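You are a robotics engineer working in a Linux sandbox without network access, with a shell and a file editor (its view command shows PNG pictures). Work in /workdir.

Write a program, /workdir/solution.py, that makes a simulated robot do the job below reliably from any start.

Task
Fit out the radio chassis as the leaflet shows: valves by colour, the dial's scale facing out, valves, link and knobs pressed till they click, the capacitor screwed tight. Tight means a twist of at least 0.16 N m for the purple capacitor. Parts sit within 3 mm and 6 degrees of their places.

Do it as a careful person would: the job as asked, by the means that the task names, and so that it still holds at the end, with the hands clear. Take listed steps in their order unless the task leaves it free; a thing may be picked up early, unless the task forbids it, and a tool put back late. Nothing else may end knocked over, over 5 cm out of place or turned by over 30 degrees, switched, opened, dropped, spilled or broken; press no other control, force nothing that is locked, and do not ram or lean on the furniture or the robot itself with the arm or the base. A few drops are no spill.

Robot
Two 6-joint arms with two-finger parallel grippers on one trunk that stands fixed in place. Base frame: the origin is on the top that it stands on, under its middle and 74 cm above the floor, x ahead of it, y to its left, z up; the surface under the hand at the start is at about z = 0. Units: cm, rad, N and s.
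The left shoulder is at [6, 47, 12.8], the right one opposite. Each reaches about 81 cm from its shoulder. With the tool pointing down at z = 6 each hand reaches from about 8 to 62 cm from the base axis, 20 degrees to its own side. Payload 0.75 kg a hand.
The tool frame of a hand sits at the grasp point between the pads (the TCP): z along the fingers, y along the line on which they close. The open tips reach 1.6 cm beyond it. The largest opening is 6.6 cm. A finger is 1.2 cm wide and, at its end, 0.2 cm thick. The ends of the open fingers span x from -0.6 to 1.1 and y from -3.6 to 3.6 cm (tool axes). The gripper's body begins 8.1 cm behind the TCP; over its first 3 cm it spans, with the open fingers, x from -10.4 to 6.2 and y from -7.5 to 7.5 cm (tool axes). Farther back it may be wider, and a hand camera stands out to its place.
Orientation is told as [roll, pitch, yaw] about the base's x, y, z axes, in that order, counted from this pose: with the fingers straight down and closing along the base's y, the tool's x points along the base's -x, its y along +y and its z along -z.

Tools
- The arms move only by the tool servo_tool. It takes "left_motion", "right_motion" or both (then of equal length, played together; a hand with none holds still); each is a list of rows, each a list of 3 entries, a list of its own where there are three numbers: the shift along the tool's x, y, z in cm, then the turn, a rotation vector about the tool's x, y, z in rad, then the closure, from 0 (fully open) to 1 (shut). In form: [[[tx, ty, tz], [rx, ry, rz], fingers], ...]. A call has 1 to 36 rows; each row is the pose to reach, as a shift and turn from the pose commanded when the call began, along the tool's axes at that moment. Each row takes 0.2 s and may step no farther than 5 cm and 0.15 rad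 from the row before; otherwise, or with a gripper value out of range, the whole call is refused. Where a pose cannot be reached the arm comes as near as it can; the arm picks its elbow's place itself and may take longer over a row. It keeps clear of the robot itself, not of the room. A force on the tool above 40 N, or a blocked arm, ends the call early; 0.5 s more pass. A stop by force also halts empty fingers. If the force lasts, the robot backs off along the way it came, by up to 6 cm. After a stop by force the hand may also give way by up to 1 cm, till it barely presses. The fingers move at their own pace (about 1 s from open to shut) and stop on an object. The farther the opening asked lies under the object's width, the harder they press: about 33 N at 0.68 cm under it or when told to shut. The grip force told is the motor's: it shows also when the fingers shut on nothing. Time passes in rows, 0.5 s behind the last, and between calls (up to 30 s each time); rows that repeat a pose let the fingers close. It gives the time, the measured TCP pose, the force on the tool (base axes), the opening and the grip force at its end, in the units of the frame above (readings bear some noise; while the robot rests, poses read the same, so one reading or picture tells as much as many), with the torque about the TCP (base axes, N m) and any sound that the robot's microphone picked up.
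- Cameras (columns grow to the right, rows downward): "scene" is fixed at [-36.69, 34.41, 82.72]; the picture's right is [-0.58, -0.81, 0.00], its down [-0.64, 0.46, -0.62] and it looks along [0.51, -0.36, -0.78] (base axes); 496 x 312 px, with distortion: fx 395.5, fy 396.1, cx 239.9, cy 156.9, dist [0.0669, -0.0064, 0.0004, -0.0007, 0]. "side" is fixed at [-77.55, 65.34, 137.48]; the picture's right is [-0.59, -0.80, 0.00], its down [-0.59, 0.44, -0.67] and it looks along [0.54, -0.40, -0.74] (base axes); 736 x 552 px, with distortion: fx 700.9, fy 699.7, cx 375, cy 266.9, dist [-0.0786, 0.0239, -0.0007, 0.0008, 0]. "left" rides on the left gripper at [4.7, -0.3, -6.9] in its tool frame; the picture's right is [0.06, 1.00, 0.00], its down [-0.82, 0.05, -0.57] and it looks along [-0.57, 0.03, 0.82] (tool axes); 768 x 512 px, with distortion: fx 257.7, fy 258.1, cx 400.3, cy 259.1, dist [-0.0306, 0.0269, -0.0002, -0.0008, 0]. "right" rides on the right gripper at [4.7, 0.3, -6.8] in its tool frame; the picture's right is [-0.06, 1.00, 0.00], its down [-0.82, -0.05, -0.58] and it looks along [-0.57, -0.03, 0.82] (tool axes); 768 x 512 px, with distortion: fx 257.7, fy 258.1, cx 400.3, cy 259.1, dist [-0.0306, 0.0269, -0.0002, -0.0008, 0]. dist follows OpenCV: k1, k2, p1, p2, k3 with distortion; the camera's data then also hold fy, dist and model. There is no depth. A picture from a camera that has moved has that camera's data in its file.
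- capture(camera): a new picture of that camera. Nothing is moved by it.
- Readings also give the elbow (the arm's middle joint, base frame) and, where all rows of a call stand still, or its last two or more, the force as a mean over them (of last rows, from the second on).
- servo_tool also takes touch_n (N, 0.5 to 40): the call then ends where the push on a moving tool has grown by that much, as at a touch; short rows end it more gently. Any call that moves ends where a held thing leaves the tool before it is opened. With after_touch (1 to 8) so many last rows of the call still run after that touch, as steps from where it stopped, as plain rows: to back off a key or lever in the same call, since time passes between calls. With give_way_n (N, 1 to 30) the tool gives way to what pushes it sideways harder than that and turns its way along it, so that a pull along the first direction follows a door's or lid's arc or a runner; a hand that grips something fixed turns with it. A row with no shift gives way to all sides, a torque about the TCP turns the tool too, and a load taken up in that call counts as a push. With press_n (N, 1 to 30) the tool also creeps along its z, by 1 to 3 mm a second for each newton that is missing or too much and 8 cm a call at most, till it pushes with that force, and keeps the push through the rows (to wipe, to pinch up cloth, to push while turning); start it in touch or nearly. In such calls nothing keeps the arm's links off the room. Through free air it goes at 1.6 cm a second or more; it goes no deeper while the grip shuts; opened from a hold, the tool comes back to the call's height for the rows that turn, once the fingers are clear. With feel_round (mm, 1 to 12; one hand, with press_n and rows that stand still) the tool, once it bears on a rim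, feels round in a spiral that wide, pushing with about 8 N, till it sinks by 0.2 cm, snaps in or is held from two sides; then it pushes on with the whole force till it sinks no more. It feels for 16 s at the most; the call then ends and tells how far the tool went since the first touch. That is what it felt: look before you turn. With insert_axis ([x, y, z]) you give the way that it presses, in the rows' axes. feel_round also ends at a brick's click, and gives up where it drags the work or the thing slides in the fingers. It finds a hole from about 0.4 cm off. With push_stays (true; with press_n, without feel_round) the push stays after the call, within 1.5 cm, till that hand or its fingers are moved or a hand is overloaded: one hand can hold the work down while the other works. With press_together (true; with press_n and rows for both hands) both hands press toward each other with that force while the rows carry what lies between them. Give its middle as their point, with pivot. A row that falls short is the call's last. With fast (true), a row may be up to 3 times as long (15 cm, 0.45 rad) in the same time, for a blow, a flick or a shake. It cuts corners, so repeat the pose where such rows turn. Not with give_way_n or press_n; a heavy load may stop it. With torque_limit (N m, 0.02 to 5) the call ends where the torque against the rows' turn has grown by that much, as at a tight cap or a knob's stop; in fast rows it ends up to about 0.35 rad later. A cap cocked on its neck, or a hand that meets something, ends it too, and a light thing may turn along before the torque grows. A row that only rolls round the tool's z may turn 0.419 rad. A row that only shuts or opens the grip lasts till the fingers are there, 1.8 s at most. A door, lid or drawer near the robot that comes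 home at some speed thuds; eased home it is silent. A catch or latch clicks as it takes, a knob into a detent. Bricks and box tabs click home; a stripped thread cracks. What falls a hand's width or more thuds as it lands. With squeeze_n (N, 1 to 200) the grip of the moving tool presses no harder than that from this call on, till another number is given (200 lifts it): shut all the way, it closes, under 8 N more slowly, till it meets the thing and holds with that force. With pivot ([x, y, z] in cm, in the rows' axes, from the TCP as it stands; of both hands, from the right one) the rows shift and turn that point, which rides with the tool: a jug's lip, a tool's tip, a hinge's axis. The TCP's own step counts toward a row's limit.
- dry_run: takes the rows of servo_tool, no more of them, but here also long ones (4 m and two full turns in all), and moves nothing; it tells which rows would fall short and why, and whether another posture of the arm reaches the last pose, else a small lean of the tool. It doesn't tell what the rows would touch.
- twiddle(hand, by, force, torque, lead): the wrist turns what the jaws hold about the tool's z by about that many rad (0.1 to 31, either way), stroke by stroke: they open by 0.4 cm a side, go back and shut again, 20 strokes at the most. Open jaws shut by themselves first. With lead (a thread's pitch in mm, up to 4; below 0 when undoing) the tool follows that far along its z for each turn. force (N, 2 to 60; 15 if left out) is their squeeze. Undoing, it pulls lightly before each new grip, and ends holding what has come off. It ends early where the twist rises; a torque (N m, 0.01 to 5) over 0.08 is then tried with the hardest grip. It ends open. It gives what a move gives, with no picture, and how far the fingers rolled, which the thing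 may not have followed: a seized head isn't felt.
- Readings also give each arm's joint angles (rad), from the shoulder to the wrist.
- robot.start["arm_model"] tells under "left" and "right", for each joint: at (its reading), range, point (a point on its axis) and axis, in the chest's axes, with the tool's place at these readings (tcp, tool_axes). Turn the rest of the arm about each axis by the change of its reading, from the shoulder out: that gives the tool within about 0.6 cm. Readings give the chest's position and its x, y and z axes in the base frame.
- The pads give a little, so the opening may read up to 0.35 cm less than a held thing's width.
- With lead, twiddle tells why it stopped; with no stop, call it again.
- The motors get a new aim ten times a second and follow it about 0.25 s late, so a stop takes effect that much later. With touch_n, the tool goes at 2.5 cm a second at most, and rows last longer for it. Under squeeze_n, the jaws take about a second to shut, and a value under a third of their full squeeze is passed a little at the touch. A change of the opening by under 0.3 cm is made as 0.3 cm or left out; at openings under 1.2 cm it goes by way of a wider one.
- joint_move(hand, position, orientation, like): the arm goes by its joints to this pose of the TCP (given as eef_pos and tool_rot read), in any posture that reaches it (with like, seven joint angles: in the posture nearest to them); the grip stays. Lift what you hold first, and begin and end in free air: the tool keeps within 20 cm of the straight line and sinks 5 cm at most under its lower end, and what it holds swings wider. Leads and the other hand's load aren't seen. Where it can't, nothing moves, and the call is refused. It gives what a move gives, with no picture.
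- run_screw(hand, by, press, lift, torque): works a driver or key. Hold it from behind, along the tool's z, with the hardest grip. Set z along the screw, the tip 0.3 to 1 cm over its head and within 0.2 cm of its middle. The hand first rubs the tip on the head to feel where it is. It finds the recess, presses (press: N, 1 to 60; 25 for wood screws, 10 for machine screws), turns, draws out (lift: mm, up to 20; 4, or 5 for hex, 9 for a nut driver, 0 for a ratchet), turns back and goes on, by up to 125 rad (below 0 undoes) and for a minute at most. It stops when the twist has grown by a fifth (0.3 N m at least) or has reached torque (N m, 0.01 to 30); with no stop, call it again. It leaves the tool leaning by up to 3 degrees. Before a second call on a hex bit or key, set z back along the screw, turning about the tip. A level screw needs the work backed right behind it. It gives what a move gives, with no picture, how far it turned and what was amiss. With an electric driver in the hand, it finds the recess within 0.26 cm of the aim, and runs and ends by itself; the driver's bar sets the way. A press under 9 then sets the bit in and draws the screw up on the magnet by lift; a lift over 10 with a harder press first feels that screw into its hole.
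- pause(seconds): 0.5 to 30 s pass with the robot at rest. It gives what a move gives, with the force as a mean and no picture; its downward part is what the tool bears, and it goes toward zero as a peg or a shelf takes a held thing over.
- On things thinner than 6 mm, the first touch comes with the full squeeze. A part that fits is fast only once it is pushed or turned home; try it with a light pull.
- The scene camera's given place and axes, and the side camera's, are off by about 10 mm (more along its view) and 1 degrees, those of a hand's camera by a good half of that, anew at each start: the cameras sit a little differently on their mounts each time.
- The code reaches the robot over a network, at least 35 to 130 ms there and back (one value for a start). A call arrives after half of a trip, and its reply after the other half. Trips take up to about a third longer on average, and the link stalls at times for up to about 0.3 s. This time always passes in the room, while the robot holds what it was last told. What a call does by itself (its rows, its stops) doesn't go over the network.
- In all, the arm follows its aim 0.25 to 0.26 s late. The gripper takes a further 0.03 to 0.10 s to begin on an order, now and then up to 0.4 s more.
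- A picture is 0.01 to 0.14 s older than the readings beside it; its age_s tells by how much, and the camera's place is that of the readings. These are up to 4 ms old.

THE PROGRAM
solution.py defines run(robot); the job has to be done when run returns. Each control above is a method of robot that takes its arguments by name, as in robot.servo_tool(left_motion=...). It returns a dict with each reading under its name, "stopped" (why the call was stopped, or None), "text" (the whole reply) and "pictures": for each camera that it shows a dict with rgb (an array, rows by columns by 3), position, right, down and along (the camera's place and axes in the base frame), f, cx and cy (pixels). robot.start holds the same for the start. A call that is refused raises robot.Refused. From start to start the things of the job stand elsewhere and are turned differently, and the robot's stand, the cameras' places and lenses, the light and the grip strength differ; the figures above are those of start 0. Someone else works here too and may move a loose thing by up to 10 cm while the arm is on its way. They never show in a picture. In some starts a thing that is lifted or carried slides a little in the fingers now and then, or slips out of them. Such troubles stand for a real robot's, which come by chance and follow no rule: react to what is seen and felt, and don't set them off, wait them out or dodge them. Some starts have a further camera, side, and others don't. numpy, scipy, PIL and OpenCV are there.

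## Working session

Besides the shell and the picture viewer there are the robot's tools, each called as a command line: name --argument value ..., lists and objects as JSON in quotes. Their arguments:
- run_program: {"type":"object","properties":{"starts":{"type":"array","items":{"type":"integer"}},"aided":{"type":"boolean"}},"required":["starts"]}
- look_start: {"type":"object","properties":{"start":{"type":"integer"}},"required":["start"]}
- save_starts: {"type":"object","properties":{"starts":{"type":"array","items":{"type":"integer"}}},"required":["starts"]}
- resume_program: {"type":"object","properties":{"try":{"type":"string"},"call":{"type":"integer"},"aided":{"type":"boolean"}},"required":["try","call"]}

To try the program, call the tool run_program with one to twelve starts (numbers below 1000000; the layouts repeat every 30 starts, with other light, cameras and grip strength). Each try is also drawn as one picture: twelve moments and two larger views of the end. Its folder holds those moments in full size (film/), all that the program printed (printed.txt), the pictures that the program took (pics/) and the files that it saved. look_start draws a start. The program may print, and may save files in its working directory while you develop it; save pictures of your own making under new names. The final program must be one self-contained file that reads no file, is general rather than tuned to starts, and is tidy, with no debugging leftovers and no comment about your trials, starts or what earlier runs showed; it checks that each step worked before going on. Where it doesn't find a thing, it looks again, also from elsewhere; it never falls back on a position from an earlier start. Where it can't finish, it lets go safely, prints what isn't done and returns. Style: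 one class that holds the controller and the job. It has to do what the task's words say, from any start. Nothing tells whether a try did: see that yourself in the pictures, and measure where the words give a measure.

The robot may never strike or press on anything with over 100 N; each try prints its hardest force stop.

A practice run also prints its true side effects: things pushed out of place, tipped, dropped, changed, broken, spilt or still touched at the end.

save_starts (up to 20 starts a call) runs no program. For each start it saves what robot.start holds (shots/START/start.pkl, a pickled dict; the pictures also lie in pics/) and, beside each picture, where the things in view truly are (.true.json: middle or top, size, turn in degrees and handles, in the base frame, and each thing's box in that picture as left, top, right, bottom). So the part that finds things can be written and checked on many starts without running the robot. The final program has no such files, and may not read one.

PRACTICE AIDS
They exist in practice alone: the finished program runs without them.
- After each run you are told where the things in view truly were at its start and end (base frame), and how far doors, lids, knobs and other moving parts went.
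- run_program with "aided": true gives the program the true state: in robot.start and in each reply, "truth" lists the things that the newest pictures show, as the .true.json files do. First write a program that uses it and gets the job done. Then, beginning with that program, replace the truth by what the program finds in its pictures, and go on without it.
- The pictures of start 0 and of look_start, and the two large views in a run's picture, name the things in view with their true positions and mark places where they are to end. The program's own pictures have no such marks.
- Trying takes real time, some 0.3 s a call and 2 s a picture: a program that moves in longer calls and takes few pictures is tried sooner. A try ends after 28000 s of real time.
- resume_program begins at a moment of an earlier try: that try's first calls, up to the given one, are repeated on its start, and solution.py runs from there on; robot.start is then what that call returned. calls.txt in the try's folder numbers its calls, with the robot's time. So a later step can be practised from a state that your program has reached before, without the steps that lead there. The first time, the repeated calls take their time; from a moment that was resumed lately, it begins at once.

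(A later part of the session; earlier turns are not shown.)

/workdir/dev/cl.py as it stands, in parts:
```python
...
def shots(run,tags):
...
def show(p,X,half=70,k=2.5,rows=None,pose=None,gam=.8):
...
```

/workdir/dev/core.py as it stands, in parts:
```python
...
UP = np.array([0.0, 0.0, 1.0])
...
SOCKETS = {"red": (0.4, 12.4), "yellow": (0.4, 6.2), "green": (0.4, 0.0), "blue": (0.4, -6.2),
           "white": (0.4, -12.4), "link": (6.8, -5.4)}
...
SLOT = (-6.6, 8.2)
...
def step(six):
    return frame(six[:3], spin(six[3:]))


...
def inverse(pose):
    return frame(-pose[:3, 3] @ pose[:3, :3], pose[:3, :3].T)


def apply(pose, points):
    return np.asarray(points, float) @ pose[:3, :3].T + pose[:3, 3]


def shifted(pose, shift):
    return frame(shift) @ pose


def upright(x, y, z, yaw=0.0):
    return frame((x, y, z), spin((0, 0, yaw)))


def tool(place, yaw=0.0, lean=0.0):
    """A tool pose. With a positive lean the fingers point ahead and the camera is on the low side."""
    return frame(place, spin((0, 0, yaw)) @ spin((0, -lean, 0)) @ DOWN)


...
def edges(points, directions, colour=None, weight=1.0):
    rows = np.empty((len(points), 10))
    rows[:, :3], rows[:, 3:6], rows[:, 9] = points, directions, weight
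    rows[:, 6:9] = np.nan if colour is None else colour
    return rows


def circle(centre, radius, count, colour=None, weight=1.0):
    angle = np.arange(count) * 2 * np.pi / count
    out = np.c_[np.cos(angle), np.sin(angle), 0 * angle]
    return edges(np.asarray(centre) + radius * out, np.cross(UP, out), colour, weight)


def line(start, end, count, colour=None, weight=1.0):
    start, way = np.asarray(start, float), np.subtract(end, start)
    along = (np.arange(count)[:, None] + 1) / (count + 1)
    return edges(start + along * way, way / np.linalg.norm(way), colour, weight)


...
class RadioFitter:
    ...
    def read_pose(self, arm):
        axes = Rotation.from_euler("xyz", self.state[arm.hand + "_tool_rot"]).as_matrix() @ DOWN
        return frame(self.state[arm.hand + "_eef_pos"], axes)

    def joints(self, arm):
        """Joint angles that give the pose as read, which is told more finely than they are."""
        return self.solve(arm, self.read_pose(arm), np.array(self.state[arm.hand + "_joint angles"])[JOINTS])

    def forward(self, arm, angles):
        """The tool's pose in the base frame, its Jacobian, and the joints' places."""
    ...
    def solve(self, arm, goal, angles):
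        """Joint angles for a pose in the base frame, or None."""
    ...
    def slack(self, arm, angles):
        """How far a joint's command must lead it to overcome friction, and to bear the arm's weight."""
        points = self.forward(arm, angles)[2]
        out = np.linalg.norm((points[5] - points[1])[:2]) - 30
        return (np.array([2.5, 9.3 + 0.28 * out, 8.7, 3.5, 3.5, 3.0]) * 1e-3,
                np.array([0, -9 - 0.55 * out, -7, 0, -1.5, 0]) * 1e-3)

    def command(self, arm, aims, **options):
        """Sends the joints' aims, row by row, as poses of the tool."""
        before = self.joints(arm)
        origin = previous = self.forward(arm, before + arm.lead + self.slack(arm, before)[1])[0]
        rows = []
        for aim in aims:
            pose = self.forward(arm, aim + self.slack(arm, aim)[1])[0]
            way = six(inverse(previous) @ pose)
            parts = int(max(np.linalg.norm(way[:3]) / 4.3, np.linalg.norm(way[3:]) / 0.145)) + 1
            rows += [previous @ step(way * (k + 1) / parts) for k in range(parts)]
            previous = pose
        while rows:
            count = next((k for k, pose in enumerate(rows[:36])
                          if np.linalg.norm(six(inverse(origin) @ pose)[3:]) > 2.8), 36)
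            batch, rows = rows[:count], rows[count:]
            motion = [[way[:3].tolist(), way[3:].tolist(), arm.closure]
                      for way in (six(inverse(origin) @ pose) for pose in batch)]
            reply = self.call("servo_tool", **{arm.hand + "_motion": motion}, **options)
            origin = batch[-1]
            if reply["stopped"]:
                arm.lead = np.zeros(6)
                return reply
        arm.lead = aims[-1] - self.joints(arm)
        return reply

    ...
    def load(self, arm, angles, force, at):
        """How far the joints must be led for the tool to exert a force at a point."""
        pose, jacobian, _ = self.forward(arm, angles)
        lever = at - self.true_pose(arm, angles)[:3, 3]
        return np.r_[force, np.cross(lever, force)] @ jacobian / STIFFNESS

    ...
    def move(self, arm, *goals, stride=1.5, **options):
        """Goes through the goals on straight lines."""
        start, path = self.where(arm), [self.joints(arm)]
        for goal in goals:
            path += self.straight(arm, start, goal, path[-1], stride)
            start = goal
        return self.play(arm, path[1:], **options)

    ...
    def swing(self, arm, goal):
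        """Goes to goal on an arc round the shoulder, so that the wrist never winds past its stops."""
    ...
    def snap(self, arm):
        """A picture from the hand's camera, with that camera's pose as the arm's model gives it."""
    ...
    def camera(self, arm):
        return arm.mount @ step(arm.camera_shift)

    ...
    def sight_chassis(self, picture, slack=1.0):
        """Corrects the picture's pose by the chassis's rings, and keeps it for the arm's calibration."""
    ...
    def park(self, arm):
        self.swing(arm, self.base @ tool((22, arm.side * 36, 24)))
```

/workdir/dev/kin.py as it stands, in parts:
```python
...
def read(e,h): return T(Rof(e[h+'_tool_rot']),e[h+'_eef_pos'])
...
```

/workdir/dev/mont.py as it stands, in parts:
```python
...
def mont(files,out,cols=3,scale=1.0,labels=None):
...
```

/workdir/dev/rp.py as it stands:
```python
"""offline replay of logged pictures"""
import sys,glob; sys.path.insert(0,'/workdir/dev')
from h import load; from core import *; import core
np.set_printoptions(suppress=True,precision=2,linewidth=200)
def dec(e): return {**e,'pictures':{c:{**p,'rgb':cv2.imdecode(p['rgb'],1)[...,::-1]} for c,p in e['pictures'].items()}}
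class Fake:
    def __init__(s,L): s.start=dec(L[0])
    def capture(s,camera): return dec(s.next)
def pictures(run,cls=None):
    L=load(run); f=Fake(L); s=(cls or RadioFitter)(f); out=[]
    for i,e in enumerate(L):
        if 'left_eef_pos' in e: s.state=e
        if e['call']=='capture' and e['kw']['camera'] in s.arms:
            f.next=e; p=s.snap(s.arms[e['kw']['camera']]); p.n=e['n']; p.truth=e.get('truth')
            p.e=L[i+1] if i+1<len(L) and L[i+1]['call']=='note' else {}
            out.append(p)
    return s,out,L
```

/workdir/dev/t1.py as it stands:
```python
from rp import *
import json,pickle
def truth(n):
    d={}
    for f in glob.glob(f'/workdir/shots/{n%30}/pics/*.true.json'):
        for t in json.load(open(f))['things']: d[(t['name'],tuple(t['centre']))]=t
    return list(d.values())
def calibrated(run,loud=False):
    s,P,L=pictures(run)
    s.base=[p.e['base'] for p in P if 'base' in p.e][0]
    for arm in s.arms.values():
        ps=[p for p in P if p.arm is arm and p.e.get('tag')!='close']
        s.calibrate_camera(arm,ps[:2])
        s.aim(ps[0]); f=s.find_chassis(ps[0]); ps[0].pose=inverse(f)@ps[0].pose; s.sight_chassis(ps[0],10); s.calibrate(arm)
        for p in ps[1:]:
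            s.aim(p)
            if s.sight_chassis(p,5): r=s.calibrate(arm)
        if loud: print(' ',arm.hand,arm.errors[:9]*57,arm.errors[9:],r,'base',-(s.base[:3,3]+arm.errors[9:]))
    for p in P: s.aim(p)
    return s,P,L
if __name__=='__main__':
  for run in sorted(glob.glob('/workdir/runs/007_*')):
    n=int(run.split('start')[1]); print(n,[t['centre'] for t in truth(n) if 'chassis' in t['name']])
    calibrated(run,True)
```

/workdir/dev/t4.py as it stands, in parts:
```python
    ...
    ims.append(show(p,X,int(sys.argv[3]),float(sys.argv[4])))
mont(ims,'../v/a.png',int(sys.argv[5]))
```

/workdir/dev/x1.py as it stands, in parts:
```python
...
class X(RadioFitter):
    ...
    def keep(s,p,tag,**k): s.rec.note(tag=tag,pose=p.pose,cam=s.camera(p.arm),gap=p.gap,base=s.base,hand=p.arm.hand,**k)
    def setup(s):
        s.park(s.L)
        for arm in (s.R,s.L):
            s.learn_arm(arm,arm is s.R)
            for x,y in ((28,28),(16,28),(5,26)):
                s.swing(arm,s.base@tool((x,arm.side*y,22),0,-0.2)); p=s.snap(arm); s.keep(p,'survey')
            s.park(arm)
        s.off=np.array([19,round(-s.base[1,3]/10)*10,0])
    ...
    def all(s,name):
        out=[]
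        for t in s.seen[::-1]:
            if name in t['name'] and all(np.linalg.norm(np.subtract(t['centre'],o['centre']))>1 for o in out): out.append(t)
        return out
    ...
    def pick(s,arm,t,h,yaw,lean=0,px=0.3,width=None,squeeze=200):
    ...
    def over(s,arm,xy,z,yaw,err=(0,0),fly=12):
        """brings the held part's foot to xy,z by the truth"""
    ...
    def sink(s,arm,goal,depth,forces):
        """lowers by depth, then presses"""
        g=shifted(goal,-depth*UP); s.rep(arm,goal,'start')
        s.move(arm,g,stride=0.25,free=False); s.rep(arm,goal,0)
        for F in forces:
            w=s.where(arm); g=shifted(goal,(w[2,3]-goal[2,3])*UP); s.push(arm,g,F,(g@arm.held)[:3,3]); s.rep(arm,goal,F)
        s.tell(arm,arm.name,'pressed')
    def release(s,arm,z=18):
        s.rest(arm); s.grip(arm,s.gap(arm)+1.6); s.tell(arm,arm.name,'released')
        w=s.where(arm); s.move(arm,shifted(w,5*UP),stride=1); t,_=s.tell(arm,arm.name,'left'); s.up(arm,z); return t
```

View /workdir/v/a.png

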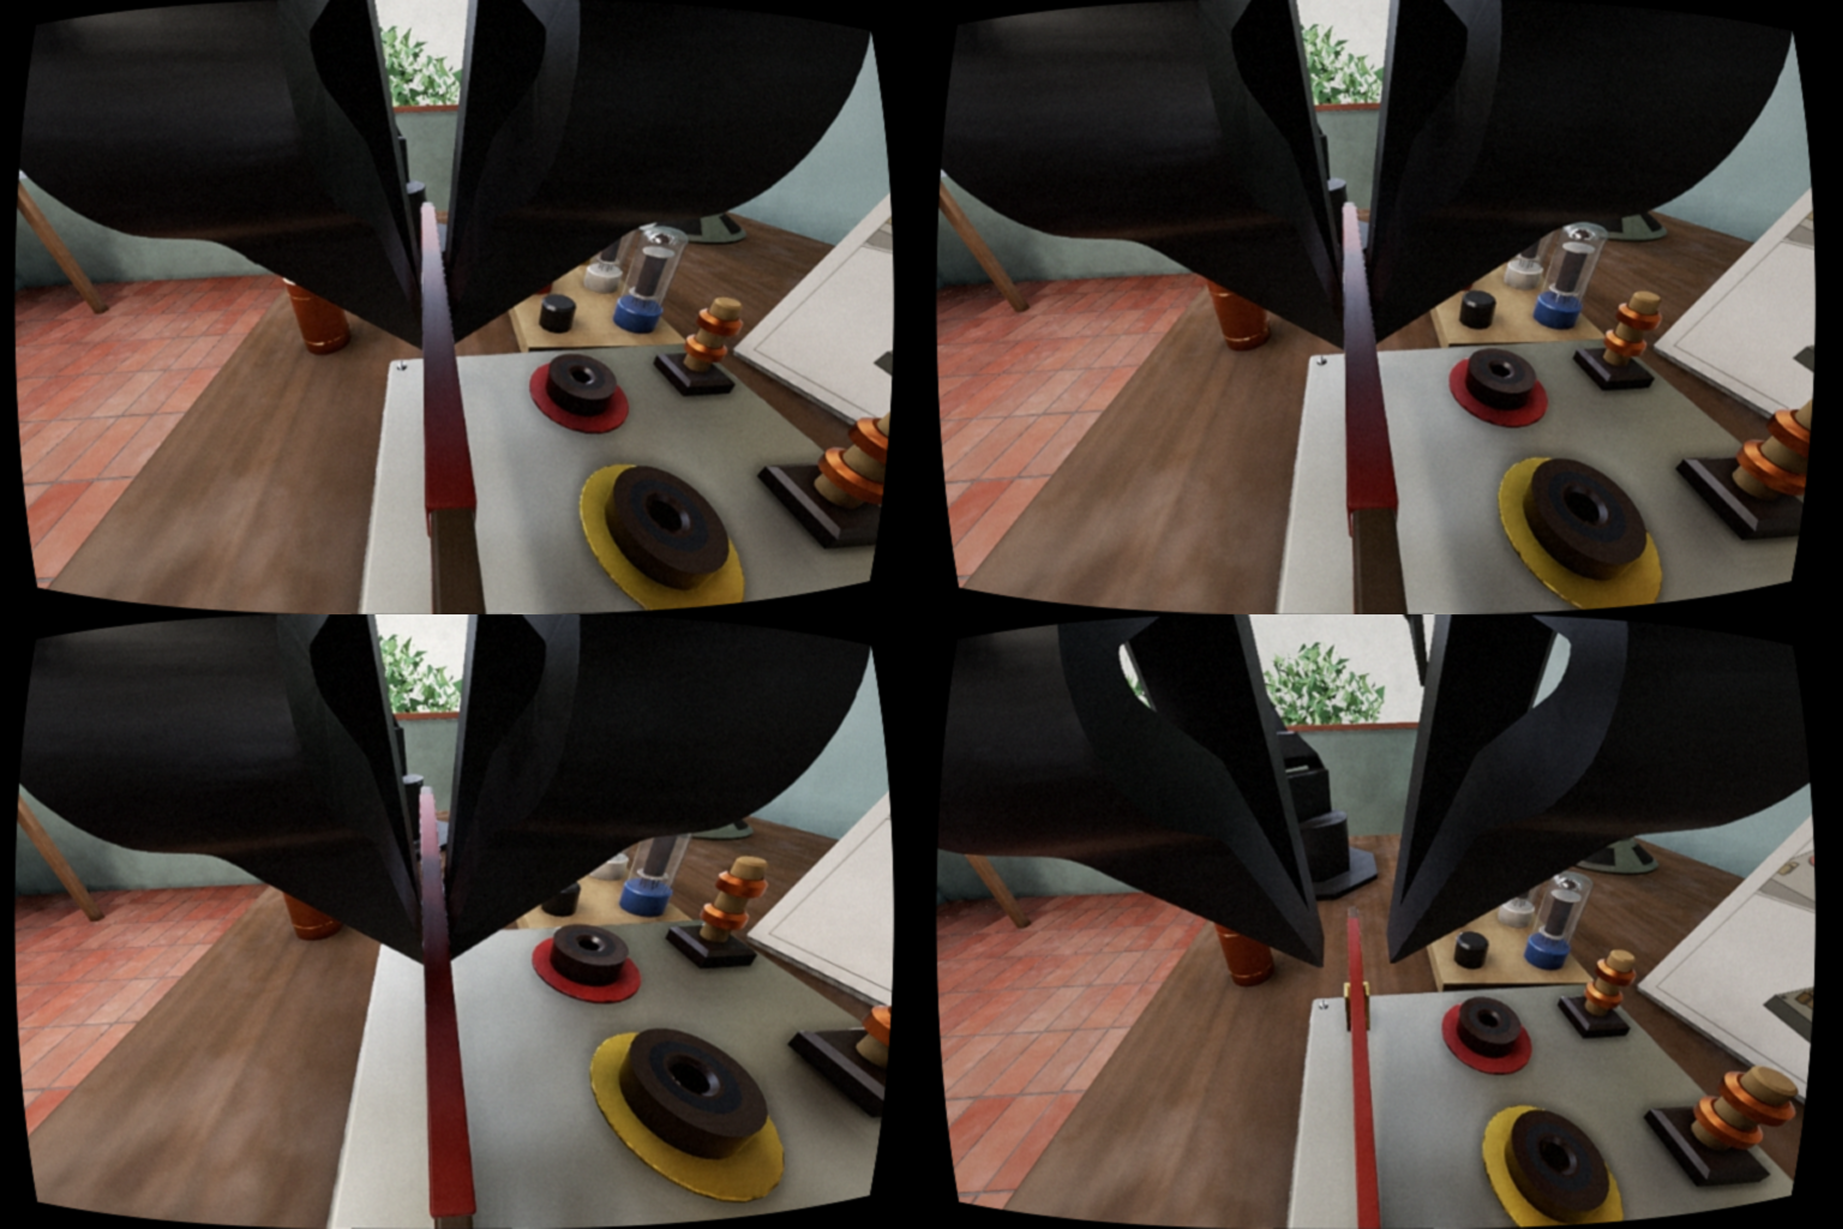

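```bash
cd /workdir; python - <<'E'
s=open('dev/core.py').read()
s=s.replace("""                arm.lead = np.zeros(6)
                return reply""","""                arm.lead = -self.slack(arm, self.joints(arm))[1]
                return reply""")
open('dev/core.py','w').write(s)
E
cat > solution.py <<'E'
import sys; sys.path.insert(0,'/workdir/dev')
from x1 import *
def run(robot):
    s=X(robot); s.setup(); R,L=s.R,s.L; rad=np.radians
    def look(arm,at,yaw,lean,dist):
        T=tool((0,0,0),yaw,lean); C=T@s.camera(arm); g=shifted(T,np.array(at)-dist*C[:3,2]-C[:3,3])
        if g[2,3]<12.5: g=shifted(g,(12.5-g[2,3])*UP)
        try: s.swing(arm,g)
        except Trouble: return say('no',at,yaw,lean)
        p=s.snap(arm); ok=s.sight_chassis(p,2); s.keep(p,'geo',at=at,ok=ok and p.fit.hits)
    for at in((-6.6,14,7),(-6.6,2.3,7)):
        for yaw,lean in((0,-.55),(-1.57,-.5),(-1.57,0),(0,0),(-2.2,0)): look(L,at,yaw,lean,12)
    for yaw,lean in((0,-.55),(-1.57,-.5),(-1.57,0),(0,0)): look(L,(6.8,9.8,5),yaw,lean,15)
    for name,h,lean,err,yp in(('link',3.0,.25,0.2,0),('white',5,.4,0.0,2.6),('blue',5,.15,0.3,0)):
        t=s.all(name)[0]; s.pick(L,t,h,rad(t['yaw']+90)+(yp if name!='white' else -np.pi+0.4),lean)
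        g=s.over(L,SOCKETS[name],6.4,-1.3,err=(err,0),fly=11); s.sink(L,g,1.2,[6,10,14,18,22,26]); s.release(L,16); s.park(L)
    t=s.all('dial plate')[0]; s.pick(R,t,4.9,rad(t['yaw']+180),0.4,width=1.5)
    for e in(-0.3,-0.15,0,0.15):
        g=s.over(R,SLOT,7.9,np.pi/2,err=(0,e),fly=8 if e>-.3 else 11); s.sink(R,g,1.6,[])
        s.move(R,g,stride=.5)
    g=s.over(R,SLOT,7.9,np.pi/2,err=(0,-0.1),fly=8);s.sink(R,g,3.5,[4]);  s.release(R,15)
E
```

```text
(no output)
```

run_program --starts '[1]' --aided true

```text
start 1: the program ran to its end; ended at 348 s after 286 calls; force stops 2, the hardest at 51 N; side effects: none; picture: runs/012_start1/film.png
truly, at the start (base frame, cm): copper valve shield middle [9.2, 20.4, 3.3], turned -109.0 degrees; square coil can middle [27.2, -22.3, 2.9], turned -89.0 degrees; square coil can middle [26.9, -29.5, 2.9], turned -66.0 degrees; tuning dial plate middle [17.9, -30.7, 3.4], turned -99.0 degrees; red radio valve middle [18.8, 36.2, 4.8], turned -108.0 degrees; yellow radio valve middle [26.6, 40.2, 5.4], turned -108.0 degrees; green radio valve middle [20.7, 42.1, 4.5], turned -108.0 degrees; blue radio valve middle [22.8, 28.4, 5.2], turned -108.0 degrees; white radio valve middle [24.7, 34.3, 5.8], turned -108.0 degrees; voltage link middle [16.9, 30.3, 2.5], turned -108.0 degrees; purple capacitor middle [34.1, -35.6, 3.0], turned -63.0 degrees; radio knob middle [9.0, -20.9, 1.0], turned -86.0 degrees; radio knob middle [10.5, -26.6, 1.0], turned -128.0 degrees; radio knob middle [1.1, -33.6, 1.0], turned -63.0 degrees; radio leaflet middle [45.2, -8.5, 13.3], turned -85.0 degrees; radio chassis middle [19.0, 0.0, 4.6], turned -90.0 degrees
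truly, at the end (base frame, cm): copper valve shield middle [9.2, 20.4, 3.3], turned -109.0 degrees; square coil can middle [27.2, -22.3, 2.9], turned -89.0 degrees; square coil can middle [26.9, -29.5, 2.9], turned -66.0 degrees; tuning dial plate middle [12.4, 8.0, 7.0], turned -90.0 degrees; red radio valve middle [18.8, 36.2, 4.8], turned -108.0 degrees; yellow radio valve middle [26.7, 40.6, 5.4], turned -106.0 degrees; green radio valve middle [20.7, 42.1, 4.5], turned -108.0 degrees; blue radio valve middle [19.2, -6.1, 9.0], turned -163.0 degrees; white radio valve middle [19.2, -12.3, 9.5], turned -9.0 degrees; voltage link middle [25.8, -5.4, 6.1], turned -163.0 degrees; purple capacitor middle [34.1, -35.6, 3.0], turned -63.0 degrees; radio knob middle [9.0, -20.9, 1.0], turned -86.0 degrees; radio knob middle [10.5, -26.6, 1.0], turned -128.0 degrees; radio knob middle [1.1, -33.6, 1.0], turned -63.0 degrees; radio chassis middle [19.0, 0.0, 4.6], turned -90.0 degrees; valve block middle [21.8, 35.3, 1.0], turned -108.0 degrees
```

```bash
cd /workdir; cut -c1-200 runs/012_start1/say.txt | sed 's/  */ /g; s/ m \[.*lead/ lead/; s/in tool/t/' | grep -v -e ' force \[' -e ' close' -e gripped -e 'F start' -e released; cd dev; cat > t7.py <<'E'
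from cl import *
ims=[]
for p in shots('../runs/012_start1',['geo']):
    at=np.array(p.e['at']); 
    if at[0]<0:
        y0,y1=(13.2,14.8) if at[1]>8 else (1.6,3.2)
        rows=np.vstack([line((-7.25,y0,7.4),(-7.25,y1,7.4),7),line((-5.95,y0,7.4),(-5.95,y1,7.4),7),line((-7.25,y0,4.2),(-7.25,y1,4.2),7),line((-5.95,y0,4.2),(-5.95,y1,4.2),7)])
        ims.append(show(p,at-(0,0,.8),55,3,rows))
    else:
        rows=np.vstack([circle((*c,9.2),.6,12) for c in COILS]+[edges(np.array([[c[0]+a,c[1]+b,4.2] for c in COILS for a in(-1.3,1.3) for b in (-1.3,1.3)]),UP)])
        ims.append(show(p,at,110,1.5,rows))
mont(ims,'../v/a.png',5,labels=[p.e['ok'] for p in shots('../runs/012_start1',['geo'])])
E
python t7.py
```

```text
PICK voltage link left [-2.1 30.3 0.9] -0.3141592653589793 0.25
 STOP stopped in row 1 (left hand): the force on the tool passed its limit at 44 N (the readings are from after the stop); the commanded pose is now the measured one
 around [-2.1 30.2 2.5] [0.8, 4.2] yaw -108.0 tilt 0 t [ 0.85 -0.08 1.59] gap 4.36
 STOP stopped in row 1 (left hand): the force on the tool passed its limit at 51 N (the readings are from after the stop); the commanded pose is now the measured one
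 grip 4.01 0.1 [-0.12 -0.07 -0.01 -0.02 -0.22 0.67]
 held [-2.1 30.2 13.3] [11.6, 15.0] yaw -107.0 tilt 0 t [ 0.84 -0.01 1.63] gap 2.35
 over [ 6.5 -5.6 8.3] [6.6, 10.0] yaw -163.0 tilt 1 t [ 0.76 -0.3 1.33] gap 2.35
 over [ 7.1 -5.4 8.2] [6.5, 9.9] yaw -163.0 tilt 1 t [ 0.74 -0.23 1.28] gap 2.35
 F 0 foot [ 7.25 -5.11 5.1 ] rot [-0.06 -0.01 -0.04] f [-0.6, 0.6, 6.8] lead [-2. 20. 8. 2. -5. -2.] gap 2.35
 F 6 foot [ 7.08 -5. 4.67] rot [ 0.57 -0.08 -0.25] f [1.3, -5.6, 3.8] lead [-4. 25. 10. -3. 13. -0.] gap 2.35
 F 10 foot [ 7.05 -4.98 4.22] rot [ 0.91 -0.19 -0.26] f [2.3, -8.8, 11.2] lead [-6. 31. 21. -2. 10. -4.] gap 2.35
 SOUND heard: snap
 F 14 foot [ 7.07 -5.05 4.12] rot [ 0.66 -0.34 -0.48] f [2.9, -10.0, 17.1] lead [-6. 44. 31. -5. 12. 0.] gap 2.35
 F 18 foot [ 7.09 -5.06 4.11] rot [ 0.48 -0.52 -0.35] f [3.4, -12.5, 24.6] lead [-7. 56. 33. -6. 22. -4.] gap 2.35
 F 22 foot [ 7.09 -5.05 4.11] rot [ 0.57 -0.6 -0.32] f [2.6, -12.7, 27.4] lead [-7. 64. 40. -7. 25. -6.] gap 2.35
 F 26 foot [ 7.1 -5.04 4.1 ] rot [ 0.65 -0.69 -0.29] f [4.5, -13.3, 30.5] lead [-8. 72. 46. -8. 29. -7.] gap 2.35
 pressed [ 6.8 -5.4 6.1] [4.5, 7.8] yaw -163.0 tilt 1 t [ 0.65 -0.28 1.27] gap 2.35
 SOUND heard: pop
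 SOUND heard: snap
 left [ 6.8 -5.3 6.1] [4.5, 7.8] yaw -163.0 tilt 0 t [ 1.97 -0.53 6.23] gap 3.95
PICK white radio valve left [ 5.7 34.3 0.9] -3.0557519189487725 0.4
 around [ 5.7 34.3 5.8] [0.9, 10.8] yaw -108.0 tilt 0 t [0.28 0.02 0.06] gap 5.24
 grip 2.62 33.1 [-0.18 -0.03 0.04 -0.12 -0.17 -0.1 ]
 held [ 6.1 34.1 16.7] [11.7, 21.7] yaw -110.0 tilt 1 t [0.54 0.32 0.06] gap 2.62
 over [ 0.1 -12.5 11.9] [6.9, 16.9] yaw -9.0 tilt 1 t [ 0.34 -0.24 -0.28] gap 2.62
 over [ 0.5 -12.4 11.5] [6.5, 16.5] yaw -9.0 tilt 0 t [ 0.33 -0.16 -0.28] gap 2.62
 F 0 foot [ 0.69 -12.37 5.03] rot [-0.14 0.07 -0.04] f [-0.3, -0.2, 6.0] lead [-1. 19. 7. 1. -1. -1.] gap 2.62
 F 6 foot [ 0.72 -12.35 4.84] rot [ 0.07 0.14 -0.04] f [0.1, -0.8, 5.7] lead [ 2. 28. 18. -0. 17. 4.] gap 2.62
 F 10 foot [ 0.73 -12.31 4.73] rot [0.16 0.06 0.12] f [3.4, -9.9, 13.1] lead [ 1. 37. 27. 5. 21. -0.] gap 2.62
 F 14 foot [ 0.72 -12.27 4.63] rot [0.34 0.24 0.19] f [2.5, -13.0, 18.3] lead [ 2. 45. 37. 4. 23. 0.] gap 2.62
 F 18 foot [ 0.68 -12.14 4.39] rot [0.51 0.42 0.26] f [2.6, -14.4, 19.2] lead [ 3. 55. 38. 3. 32. 0.] gap 2.62
 SOUND heard: snap
 F 22 foot [ 0.66 -12.04 4.27] rot [0.73 0.66 0.31] f [4.5, -16.5, 27.9] lead [ 4. 65. 49. 0. 30. 2.] gap 2.61
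 F 26 foot [ 0.66 -12.05 4.26] rot [0.6 0.68 0.34] f [3.9, -12.6, 31.0] lead [ 5. 77. 54. 0. 39. 2.] gap 2.61
 pressed [ 0.3 -12.1 9.5] [4.4, 14.6] yaw -9.0 tilt 4 t [ 0.4 -0.31 -0.33] gap 2.61
 left [ 0.3 -12.1 9.5] [4.4, 14.6] yaw -9.0 tilt 3 t [ 2.44 -0.2 4.49] gap 4.21
PICK blue radio valve left [ 3.9 28.4 0.9] -0.33161255787892263 0.15
 around [ 3.9 28.4 5.2] [0.9, 9.6] yaw -109.0 tilt 0 t [ 0.44 -0.01 0.7 ] gap 4.81
 grip 2.6 33.6 [-0.11 -0.01 -0.1 -0.11 -0.22 0.11]
 held [ 3.7 28.2 16.1] [11.7, 20.5] yaw -108.0 tilt 1 t [ 0.43 -0.17 0.83] gap 2.6
 over [ 0.3 -6.4 11.1] [6.7, 15.5] yaw -163.0 tilt 1 t [ 0.35 -0.21 0.37] gap 2.6
 over [ 0.7 -6.2 10.8] [6.4, 15.2] yaw -163.0 tilt 1 t [ 0.36 -0.18 0.33] gap 2.6
 F 0 foot [ 0.6 -6.04 5.02] rot [-0.14 0.38 0.19] f [-0.3, -0.6, 5.8] lead [-1. 19. 10. -3. -7. -2.] gap 2.61
 F 6 foot [ 0.53 -5.87 4.68] rot [0.56 0.45 0.11] f [-0.9, 2.0, 6.7] lead [-3. 24. 15. -8. 3. -4.] gap 2.61
 F 10 foot [ 0.56 -5.88 4.53] rot [0.49 0.3 0.06] f [1.8, -6.6, 16.1] lead [-3. 34. 23. -8. 2. -4.] gap 2.61
 F 14 foot [ 0.57 -5.87 4.45] rot [0.49 0.3 0.05] f [1.2, -6.0, 20.1] lead [-3. 43. 30. -9. 3. -4.] gap 2.61
 SOUND heard: snap
 F 18 foot [ 0.55 -5.83 4.11] rot [ 0.58 0.22 -0.06] f [0.6, -7.2, 21.8] lead [-4. 50. 29. -8. 12. -3.] gap 2.61
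 F 22 foot [ 0.57 -5.85 4.09] rot [ 0.62 0.11 -0.04] f [1.1, -7.5, 29.7] lead [-5. 59. 44. -7. 4. -4.] gap 2.61
 F 26 foot [ 0.58 -5.89 4.06] rot [ 0.43 -0.02 -0.15] f [2.9, -9.9, 32.8] lead [-5. 70. 44. -7. 13. -3.] gap 2.61
 pressed [ 0.4 -6.1 8.9] [4.4, 13.3] yaw -163.0 tilt 1 t [ 0.37 -0.2 0.27] gap 2.61
 left [ 0.4 -6.1 8.9] [4.5, 13.3] yaw -163.0 tilt 1 t [ 1.01 -0.17 5.15] gap 4.21
PICK tuning dial plate right [ -1.1 -30.7 0.6] 1.413716694115407 0.4
 around [ -1.1 -30.7 3.4] [0.6, 6.1] yaw -99.0 tilt 0 t [ 1.13 -0.01 1.87] gap 3.3
 grip 0.28 33.0 [-0.1 -0.01 -0.15 0.35 -0.1 -0.38]
 held [ -1. -30.8 14.4] [11.7, 17.2] yaw -99.0 tilt 1 t [ 1.18 -0.04 2.1 ] gap 0.28
 over [-6.6 8.1 10.5] [7.7, 13.3] yaw -90.0 tilt 1 t [1.4 0.06 2.1 ] gap 0.28
 over [-6.7 7.8 10.4] [7.6, 13.3] yaw -90.0 tilt 1 t [1.38 0.15 2.12] gap 0.28
 F 0 foot [-6.56 8. 6.6 ] rot [0.07 0.14 0.42] f [-0.1, -0.3, 6.2] lead [-2. 17. 11. -3. -7. 6.] gap 0.28
 pressed [-6.6 7.9 9.2] [6.3, 12.2] yaw -90.0 tilt 2 t [1.42 0.05 2.15] gap 0.28
 over [-6.7 8. 10.3] [7.4, 13.3] yaw -90.0 tilt 2 t [1.53 0.03 2.17] gap 0.28
 over [-6.6 8.2 10.9] [7.9, 13.8] yaw -90.0 tilt 2 t [1.38 0.05 2.08] gap 0.28
 F 0 foot [-6.63 8.04 6.48] rot [-0.39 0.05 0.14] f [1.4, 2.0, 5.1] lead [ 2. 13. 11. 3. -10. -1.] gap 0.28
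 pressed [-6.7 8. 9.1] [6.1, 12.2] yaw -90.0 tilt 3 t [1.37 0.1 2.15] gap 0.28
 over [-6.6 8.2 10.5] [7.5, 13.5] yaw -90.0 tilt 2 t [1.39 0.04 2.13] gap 0.28
 over [-6.6 8.2 10.8] [7.8, 13.8] yaw -90.0 tilt 2 t [1.34 0.06 2.04] gap 0.28
 F 0 foot [-6.47 8.61 6.94] rot [ 0.79 -0.16 -0.05] f [-0.2, 1.2, 7.7] lead [-2. 18. 13. 4. 3. -3.] gap 0.28
 pressed [-6.5 8.4 9.6] [6.7, 12.5] yaw -90.0 tilt 1 t [1.44 0.04 2.08] gap 0.28
 over [-6.7 8.1 10.6] [7.5, 13.6] yaw -90.0 tilt 3 t [1.34 0.14 2.08] gap 0.28
 over [-6.5 8.4 11. ] [8.0, 14.0] yaw -90.0 tilt 2 t [1.36 0.14 2.07] gap 0.28
 F 0 foot [-6.55 8.7 6.96] rot [ 0.57 -0.04 0.22] f [1.0, 0.3, 6.0] lead [ 1. 18. 15. 1. -2. 1.] gap 0.28
 pressed [-6.6 8.5 9.6] [6.7, 12.6] yaw -90.0 tilt 2 t [1.45 0.06 2.1 ] gap 0.28
 over [-6.7 8.3 10.9] [8.0, 13.8] yaw -90.0 tilt 2 t [1.39 0.1 2.08] gap 0.28
 over [-6.6 8.1 10.8] [7.9, 13.7] yaw -90.0 tilt 2 t [1.45 0.05 2.17] gap 0.28
 F 0 foot [-6.66 8.2 4.73] rot [-0.13 -0.18 -0.3 ] f [1.1, 1.5, 1.7] lead [ -2. 17. 6. 12. -4. -15.] gap 0.28
 F 4 foot [-6.65 8.22 4.49] rot [-0.01 -0.09 -0.21] f [0.7, 7.2, 3.9] lead [-3. 24. 7. -2. 20. -8.] gap 0.28
 pressed [-6.7 8. 7.1] [4.2, 10.1] yaw -90.0 tilt 2 t [1.47 0.07 2.12] gap 0.28
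 left [-6.6 8. 7. ] [4.2, 9.7] yaw -90.0 tilt 0 t [3.64 0.14 6.88] gap 1.88
```

View /workdir/v/a.png

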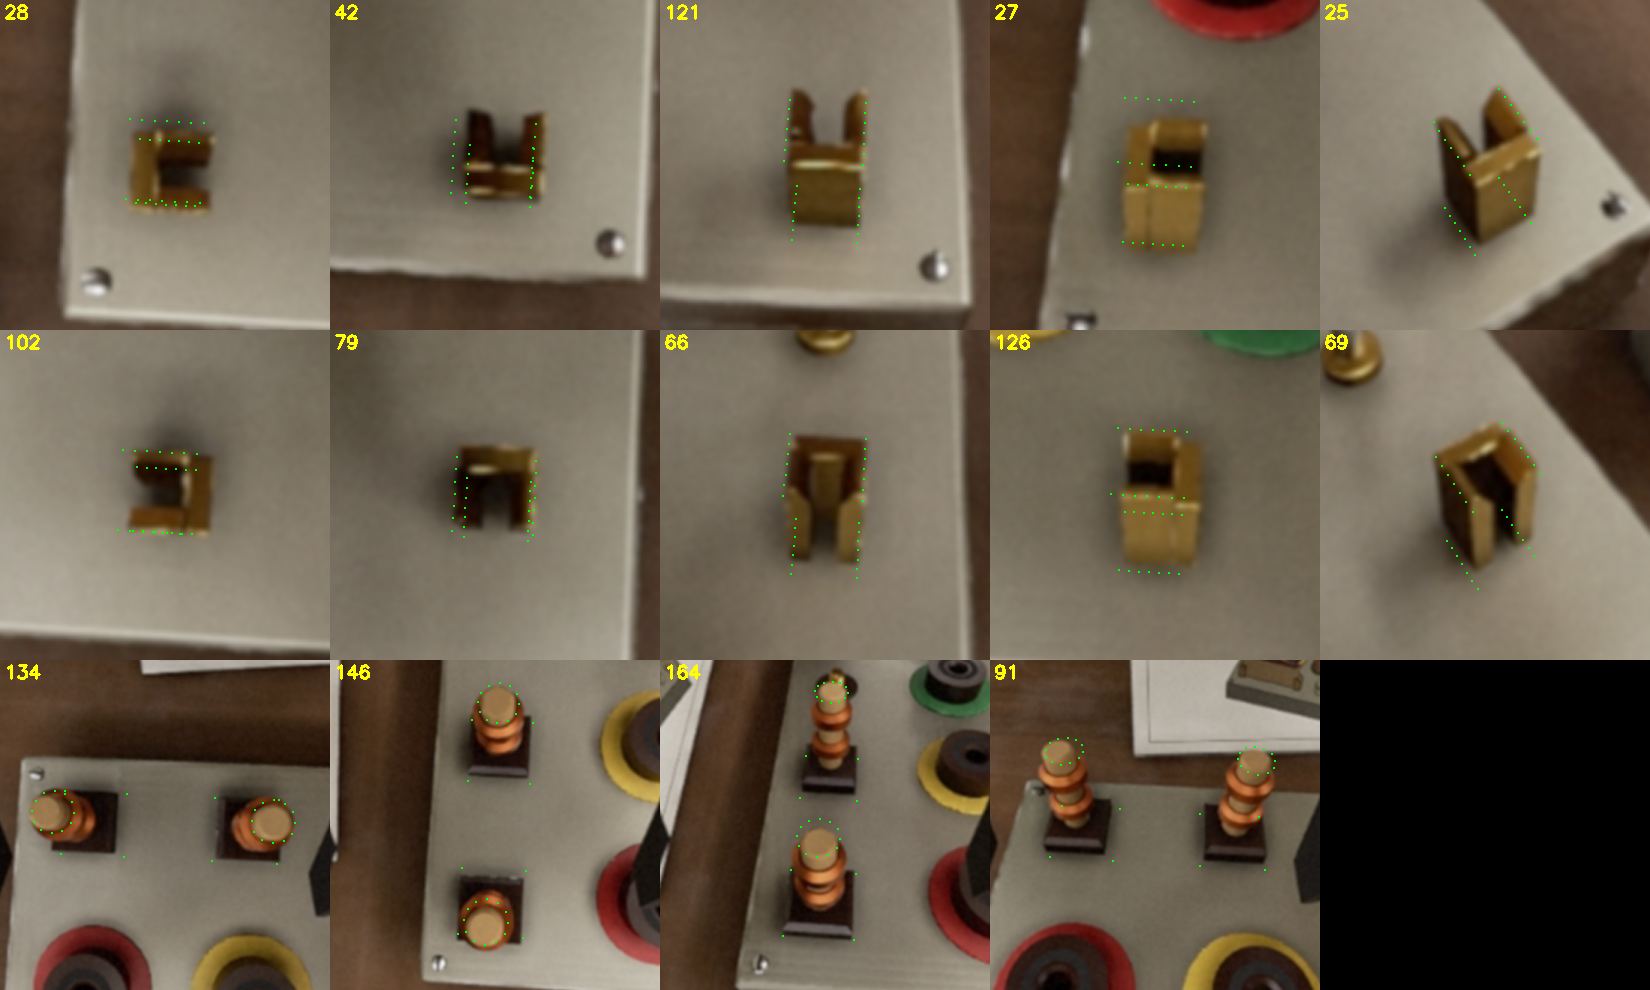

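```bash
cd /workdir/dev; cat > t8.py <<'E'
from rp import *
import pickle
def states(run):
    out={}
    with open(run+'/state.pkl','rb') as f:
        while True:
            try: n,d=pickle.load(f); out[n]=d
            except EOFError: return out
X=[];Y=[]
for run in['../runs/012_start1','../runs/010_start0']:
    L=load(run); s=RadioFitter(Fake(L)); S=states(run); prev=None
    for e in L:
        if e['call']!='servo_tool': continue
        h='left' if 'left_motion' in e['kw'] else 'right'; arm=s.arms[h]
        q0=s.joints(arm); T0=s.read_pose(arm); w0=np.r_[s.state[h+'_contact_force'],np.array(s.state[h+'_moment'])*100]; s.state=e; q=s.joints(arm)
        w=np.r_[e[h+'_contact_force'],np.array(e[h+'_moment'])*100]; rows=e['kw'][h+'_motion']
        if len(rows)==2 and w[2]>9 and w0[2]>9 and not e['stopped']:
            lead=S[e['n']]['arms'][h].lead; c0=q0+lead+s.slack(arm,q0)[1]
            c1=s.solve(arm,s.forward(arm,c0)[0]@step(np.r_[rows[-1][0],rows[-1][1]]),c0)
            J=s.forward(arm,q)[1]; X.append(((c1-q)-s.slack(arm,q)[1])*1e3); Y.append(-w@J/100); print(e['n'],X[-1].round(),Y[-1],w[:3])
X=np.array(X);Y=np.array(Y)
for j in range(6): print(j,np.polyfit(X[:,j]/1e3,Y[:,j],1))
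E
python t8.py; python - <<'E'
import sys; sys.path.insert(0,'/workdir/dev')
from cl import *
ims=[np.ascontiguousarray(p.rgb[::-1,::-1,::-1].clip(0,255).astype(np.uint8)) for p in shots('../runs/012_start1',['around','gripped','released','over']) if p.e['thing'] and 'link' in p.e['thing']['name']]
mont([ims[0],ims[1],ims[3],ims[4]],'../v/a.png',2)
E
```

```text
101 [-6. 44. 31. -5. 12.  0.] [-0.41 10.1   8.47 -0.38  2.74 -0.07] [  2.9 -10.   17.1]
102 [-7. 56. 33. -6. 22. -4.] [-0.77 14.32 11.56 -0.54  3.45  0.02] [  3.4 -12.5  24.6]
103 [-7. 64. 40. -7. 25. -6.] [-1.28 15.93 12.52 -0.98  3.6   0.  ] [  2.6 -12.7  27.4]
104 [-8. 72. 46. -8. 29. -7.] [-0.36 17.77 13.93 -0.82  4.02 -0.06] [  4.5 -13.3  30.5]
144 [ 2. 45. 37.  4. 23.  0.] [-0.28 11.83 10.02  0.05  4.03  0.04] [  2.5 -13.   18.3]
145 [ 3. 56. 38.  3. 32.  0.] [-0.4  12.51 10.75 -0.02  4.41  0.02] [  2.6 -14.4  19.2]
146 [ 4. 66. 49.  0. 30.  2.] [ 0.43 17.54 14.18  0.27  5.14  0.05] [  4.5 -16.5  27.9]
147 [ 5. 78. 54.  0. 39.  2.] [ 0.61 19.43 14.59  0.27  4.8   0.04] [  3.9 -12.6  31. ]
183 [-3. 43. 30. -9.  3. -4.] [-0.18 11.14  7.83 -0.2   1.61 -0.  ] [ 1.2 -6.  20.1]
184 [-4. 50. 29. -8. 12. -3.] [-0.62 12.11  8.62 -0.38  1.83 -0.04] [ 0.6 -7.2 21.8]
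185 [-5. 60. 44. -7.  4. -4.] [-0.45 16.33 11.12 -0.26  1.97  0.01] [ 1.1 -7.5 29.7]
186 [-5. 70. 44. -7. 13. -3.] [ 0.22 18.22 12.89  0.02  2.69 -0.01] [ 2.9 -9.9 32.8]
0 [70.95 -0.1 ]
1 [263.79  -0.73]
2 [263.65   0.95]
3 [51.49 -0.03]
4 [97.69  1.36]
5 [6.38 0.01]
```

View /workdir/v/a.png

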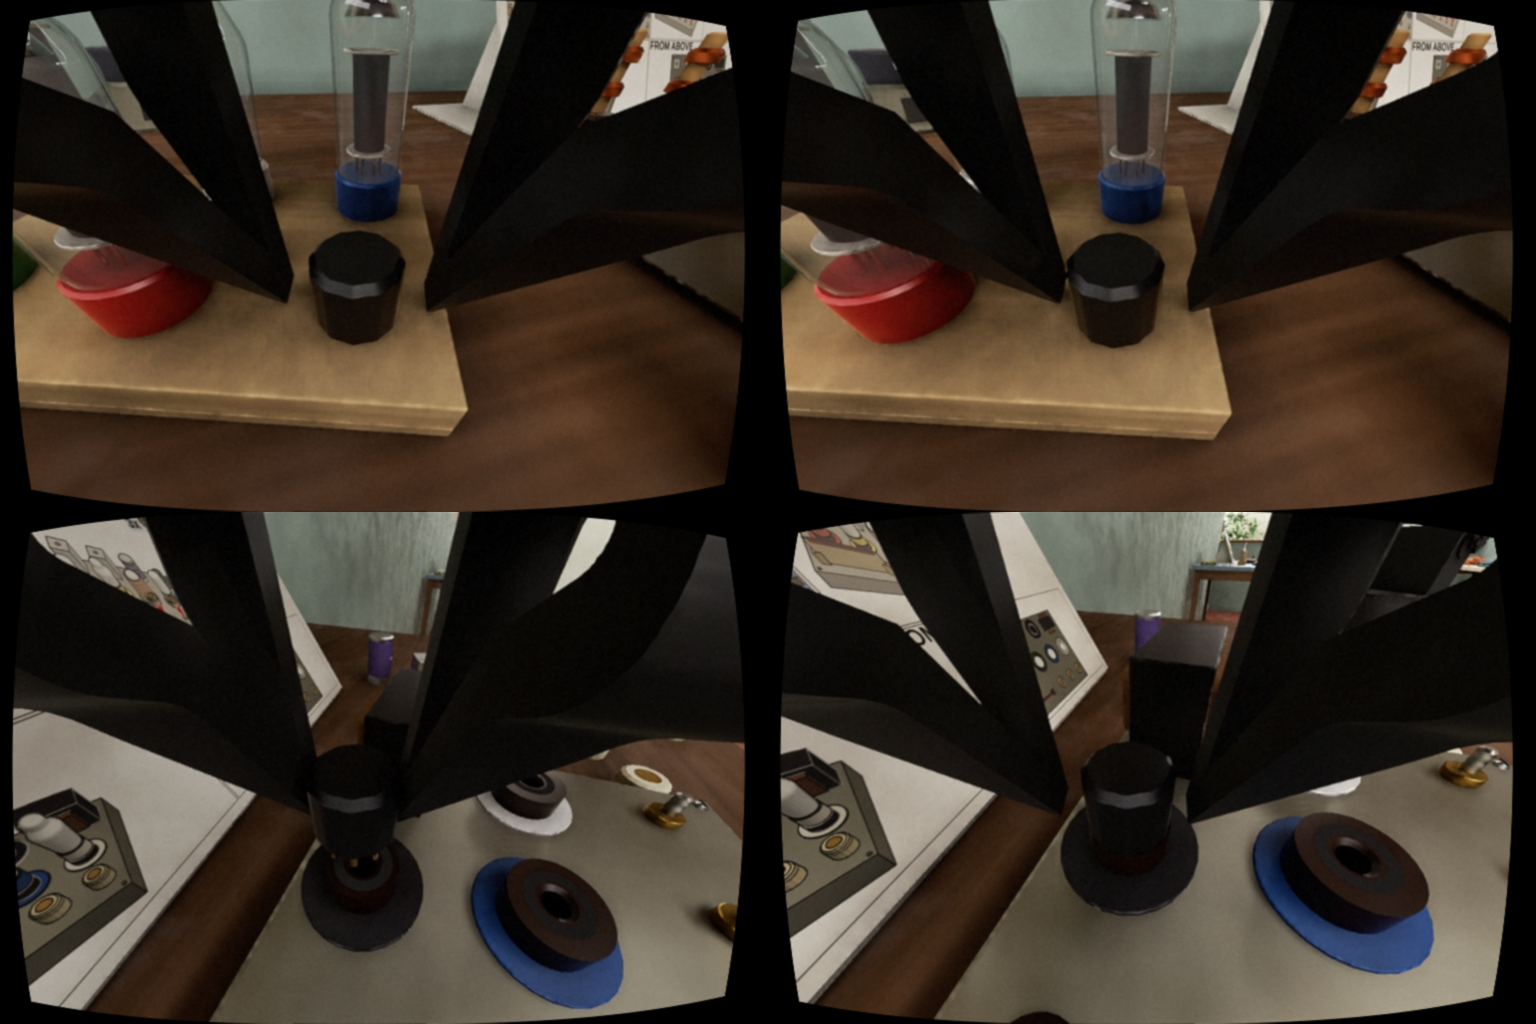

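```bash
cd /workdir/dev; python - <<'E'
from t1 import *
L=load('../runs/012_start1')
for e in L:
    if 'heard' in e: print(e['n'],repr(e['heard']),[k for k in e if not k.startswith(('left','right'))])
for n in range(30):
    T=truth(n); lf=[t for t in T if 'leaflet' in t['name']]
    names=[t['name'].split()[-1] if 'valve' not in t['name'] else t['name'].split()[0] for t in T]
    miss=[k for k,c in dict(can=2,capacitor=1,knob=3,plate=1,copper=1,link=1,red=1,white=1).items() if names.count(k)<c]
    if not lf: print(n,'no leaflet',miss); continue
    c=lf[0]['centre']; P=upright(c[0],c[1],0,np.radians(lf[0]['yaw']+90))
    d=[]
    for t in T:
        if any(k in t['name'] for k in('leaflet','chassis','speaker','block')): continue
        p=apply(inverse(P),t['centre']); d.append((round(float(np.hypot(max(-9.65-p[0],0),max(abs(p[1])-21,0))),1),t['name'][-9:]))
    kn=[round(float(np.hypot(t['centre'][0]-6,t['centre'][1]+47))) for t in T if 'knob' in t['name']]
    print(n,c[:2],lf[0]['yaw'],sorted(d)[:2],kn,miss,[t['centre'][:2] for t in T if 'red' in t['name']])
E
```

```text
101 'snap' ['stopped', 'text', 'time', 'chest position', 'chest axes', 'heard', 'stops so far', 'truth', 'pictures', 'call', 'kw', 'n']
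106 'pop' ['stopped', 'text', 'time', 'chest position', 'chest axes', 'heard', 'stops so far', 'truth', 'pictures', 'call', 'kw', 'n']
107 'snap' ['stopped', 'text', 'time', 'chest position', 'chest axes', 'heard', 'stops so far', 'truth', 'pictures', 'call', 'kw', 'n']
146 'snap' ['stopped', 'text', 'time', 'chest position', 'chest axes', 'heard', 'stops so far', 'truth', 'pictures', 'call', 'kw', 'n']
184 'snap' ['stopped', 'text', 'time', 'chest position', 'chest axes', 'heard', 'stops so far', 'truth', 'pictures', 'call', 'kw', 'n']
0 [49.4, 0.7] -77.0 [(7.4, 'dio valve'), (10.6, 'dio valve')] [25, 29, 17] [] [[22.4, 27.7]]
1 [45.2, -8.5] -85.0 [(6.3, 'capacitor'), (9.5, ' coil can')] [26, 21, 14] [] [[18.8, 36.2]]
2 [48.9, -5.8] -104.0 [(5.6, ' coil can'), (9.7, ' coil can')] [24, 18, 24] [] [[21.4, 33.3]]
3 [45.8, 0.1] -79.0 [(5.2, 'capacitor'), (10.4, ' coil can')] [33, 37, 20] [] [[25.0, 44.7]]
4 [44.0, -1.4] -90.0 [(8.6, 'dio valve'), (10.2, ' coil can')] [29, 17, 20] [] [[19.2, 28.1]]
5 no leaflet []
6 [42.2, -1.2] -83.0 [(4.4, ' coil can'), (8.2, 'tage link')] [28, 19, 20] [] [[24.7, 31.7]]
7 [46.7, 6.5] -88.0 [(4.8, ' coil can'), (11.7, 'dio valve')] [33, 27, 15] [] [[18.2, 30.8]]
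8 [42.6, -10.5] -92.0 [(5.2, ' coil can'), (10.4, 'capacitor')] [27, 21, 13] [] [[21.3, 29.2]]
9 [42.0, 7.6] -84.0 [(6.7, 'dio valve'), (6.7, 'dio valve')] [29, 21, 16] [] [[17.8, 30.0]]
10 [49.4, -2.9] -91.0 [(7.3, ' coil can'), (12.0, 'dio valve')] [28, 17, 19] [] [[24.2, 31.6]]
11 no leaflet []
12 [44.8, -9.7] -83.0 [(11.6, ' coil can'), (12.5, ' coil can')] [26, 18, 17] [] [[24.5, 34.7]]
13 [47.0, -6.8] -77.0 [(10.3, 'capacitor'), (12.5, 'dio valve')] [31, 20, 13] [] [[20.3, 28.6]]
14 [46.5, 0.8] -83.0 [(6.1, 'dio valve'), (11.2, 'tage link')] [26, 28, 16] [] [[22.4, 29.3]]
15 no leaflet []
16 [43.6, -10.8] -92.0 [(6.9, ' coil can'), (7.5, ' coil can')] [23, 24, 16] [] [[22.0, 27.1]]
17 [43.6, -8.8] -87.0 [(6.5, ' coil can'), (7.1, 'capacitor')] [34, 20, 16] [] [[24.4, 32.7]]
18 [49.7, 1.4] -82.0 [(8.7, 'dio valve'), (11.9, ' coil can')] [35, 13, 23] [] [[21.7, 28.5]]
19 [45.8, -8.7] -94.0 [(4.6, ' coil can'), (7.2, ' coil can')] [27, 16, 14] [] [[23.7, 29.7]]
20 no leaflet []
21 no leaflet []
22 [46.3, -2.0] -77.0 [(11.1, 'dio valve'), (14.8, ' coil can')] [34, 19, 17] [] [[23.5, 34.0]]
23 no leaflet []
24 [45.4, -5.5] -87.0 [(6.3, ' coil can'), (8.7, ' coil can')] [22, 17, 25] [] [[18.6, 28.1]]
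25 no leaflet []
26 [46.2, -11.0] -102.0 [(10.0, 'capacitor'), (10.7, ' coil can')] [23, 17, 22] [] [[22.8, 31.4]]
27 [45.5, -4.2] -99.0 [(4.9, ' coil can'), (6.9, ' coil can')] [30, 18, 13] [] [[24.9, 32.7]]
28 no leaflet []
29 no leaflet []
```

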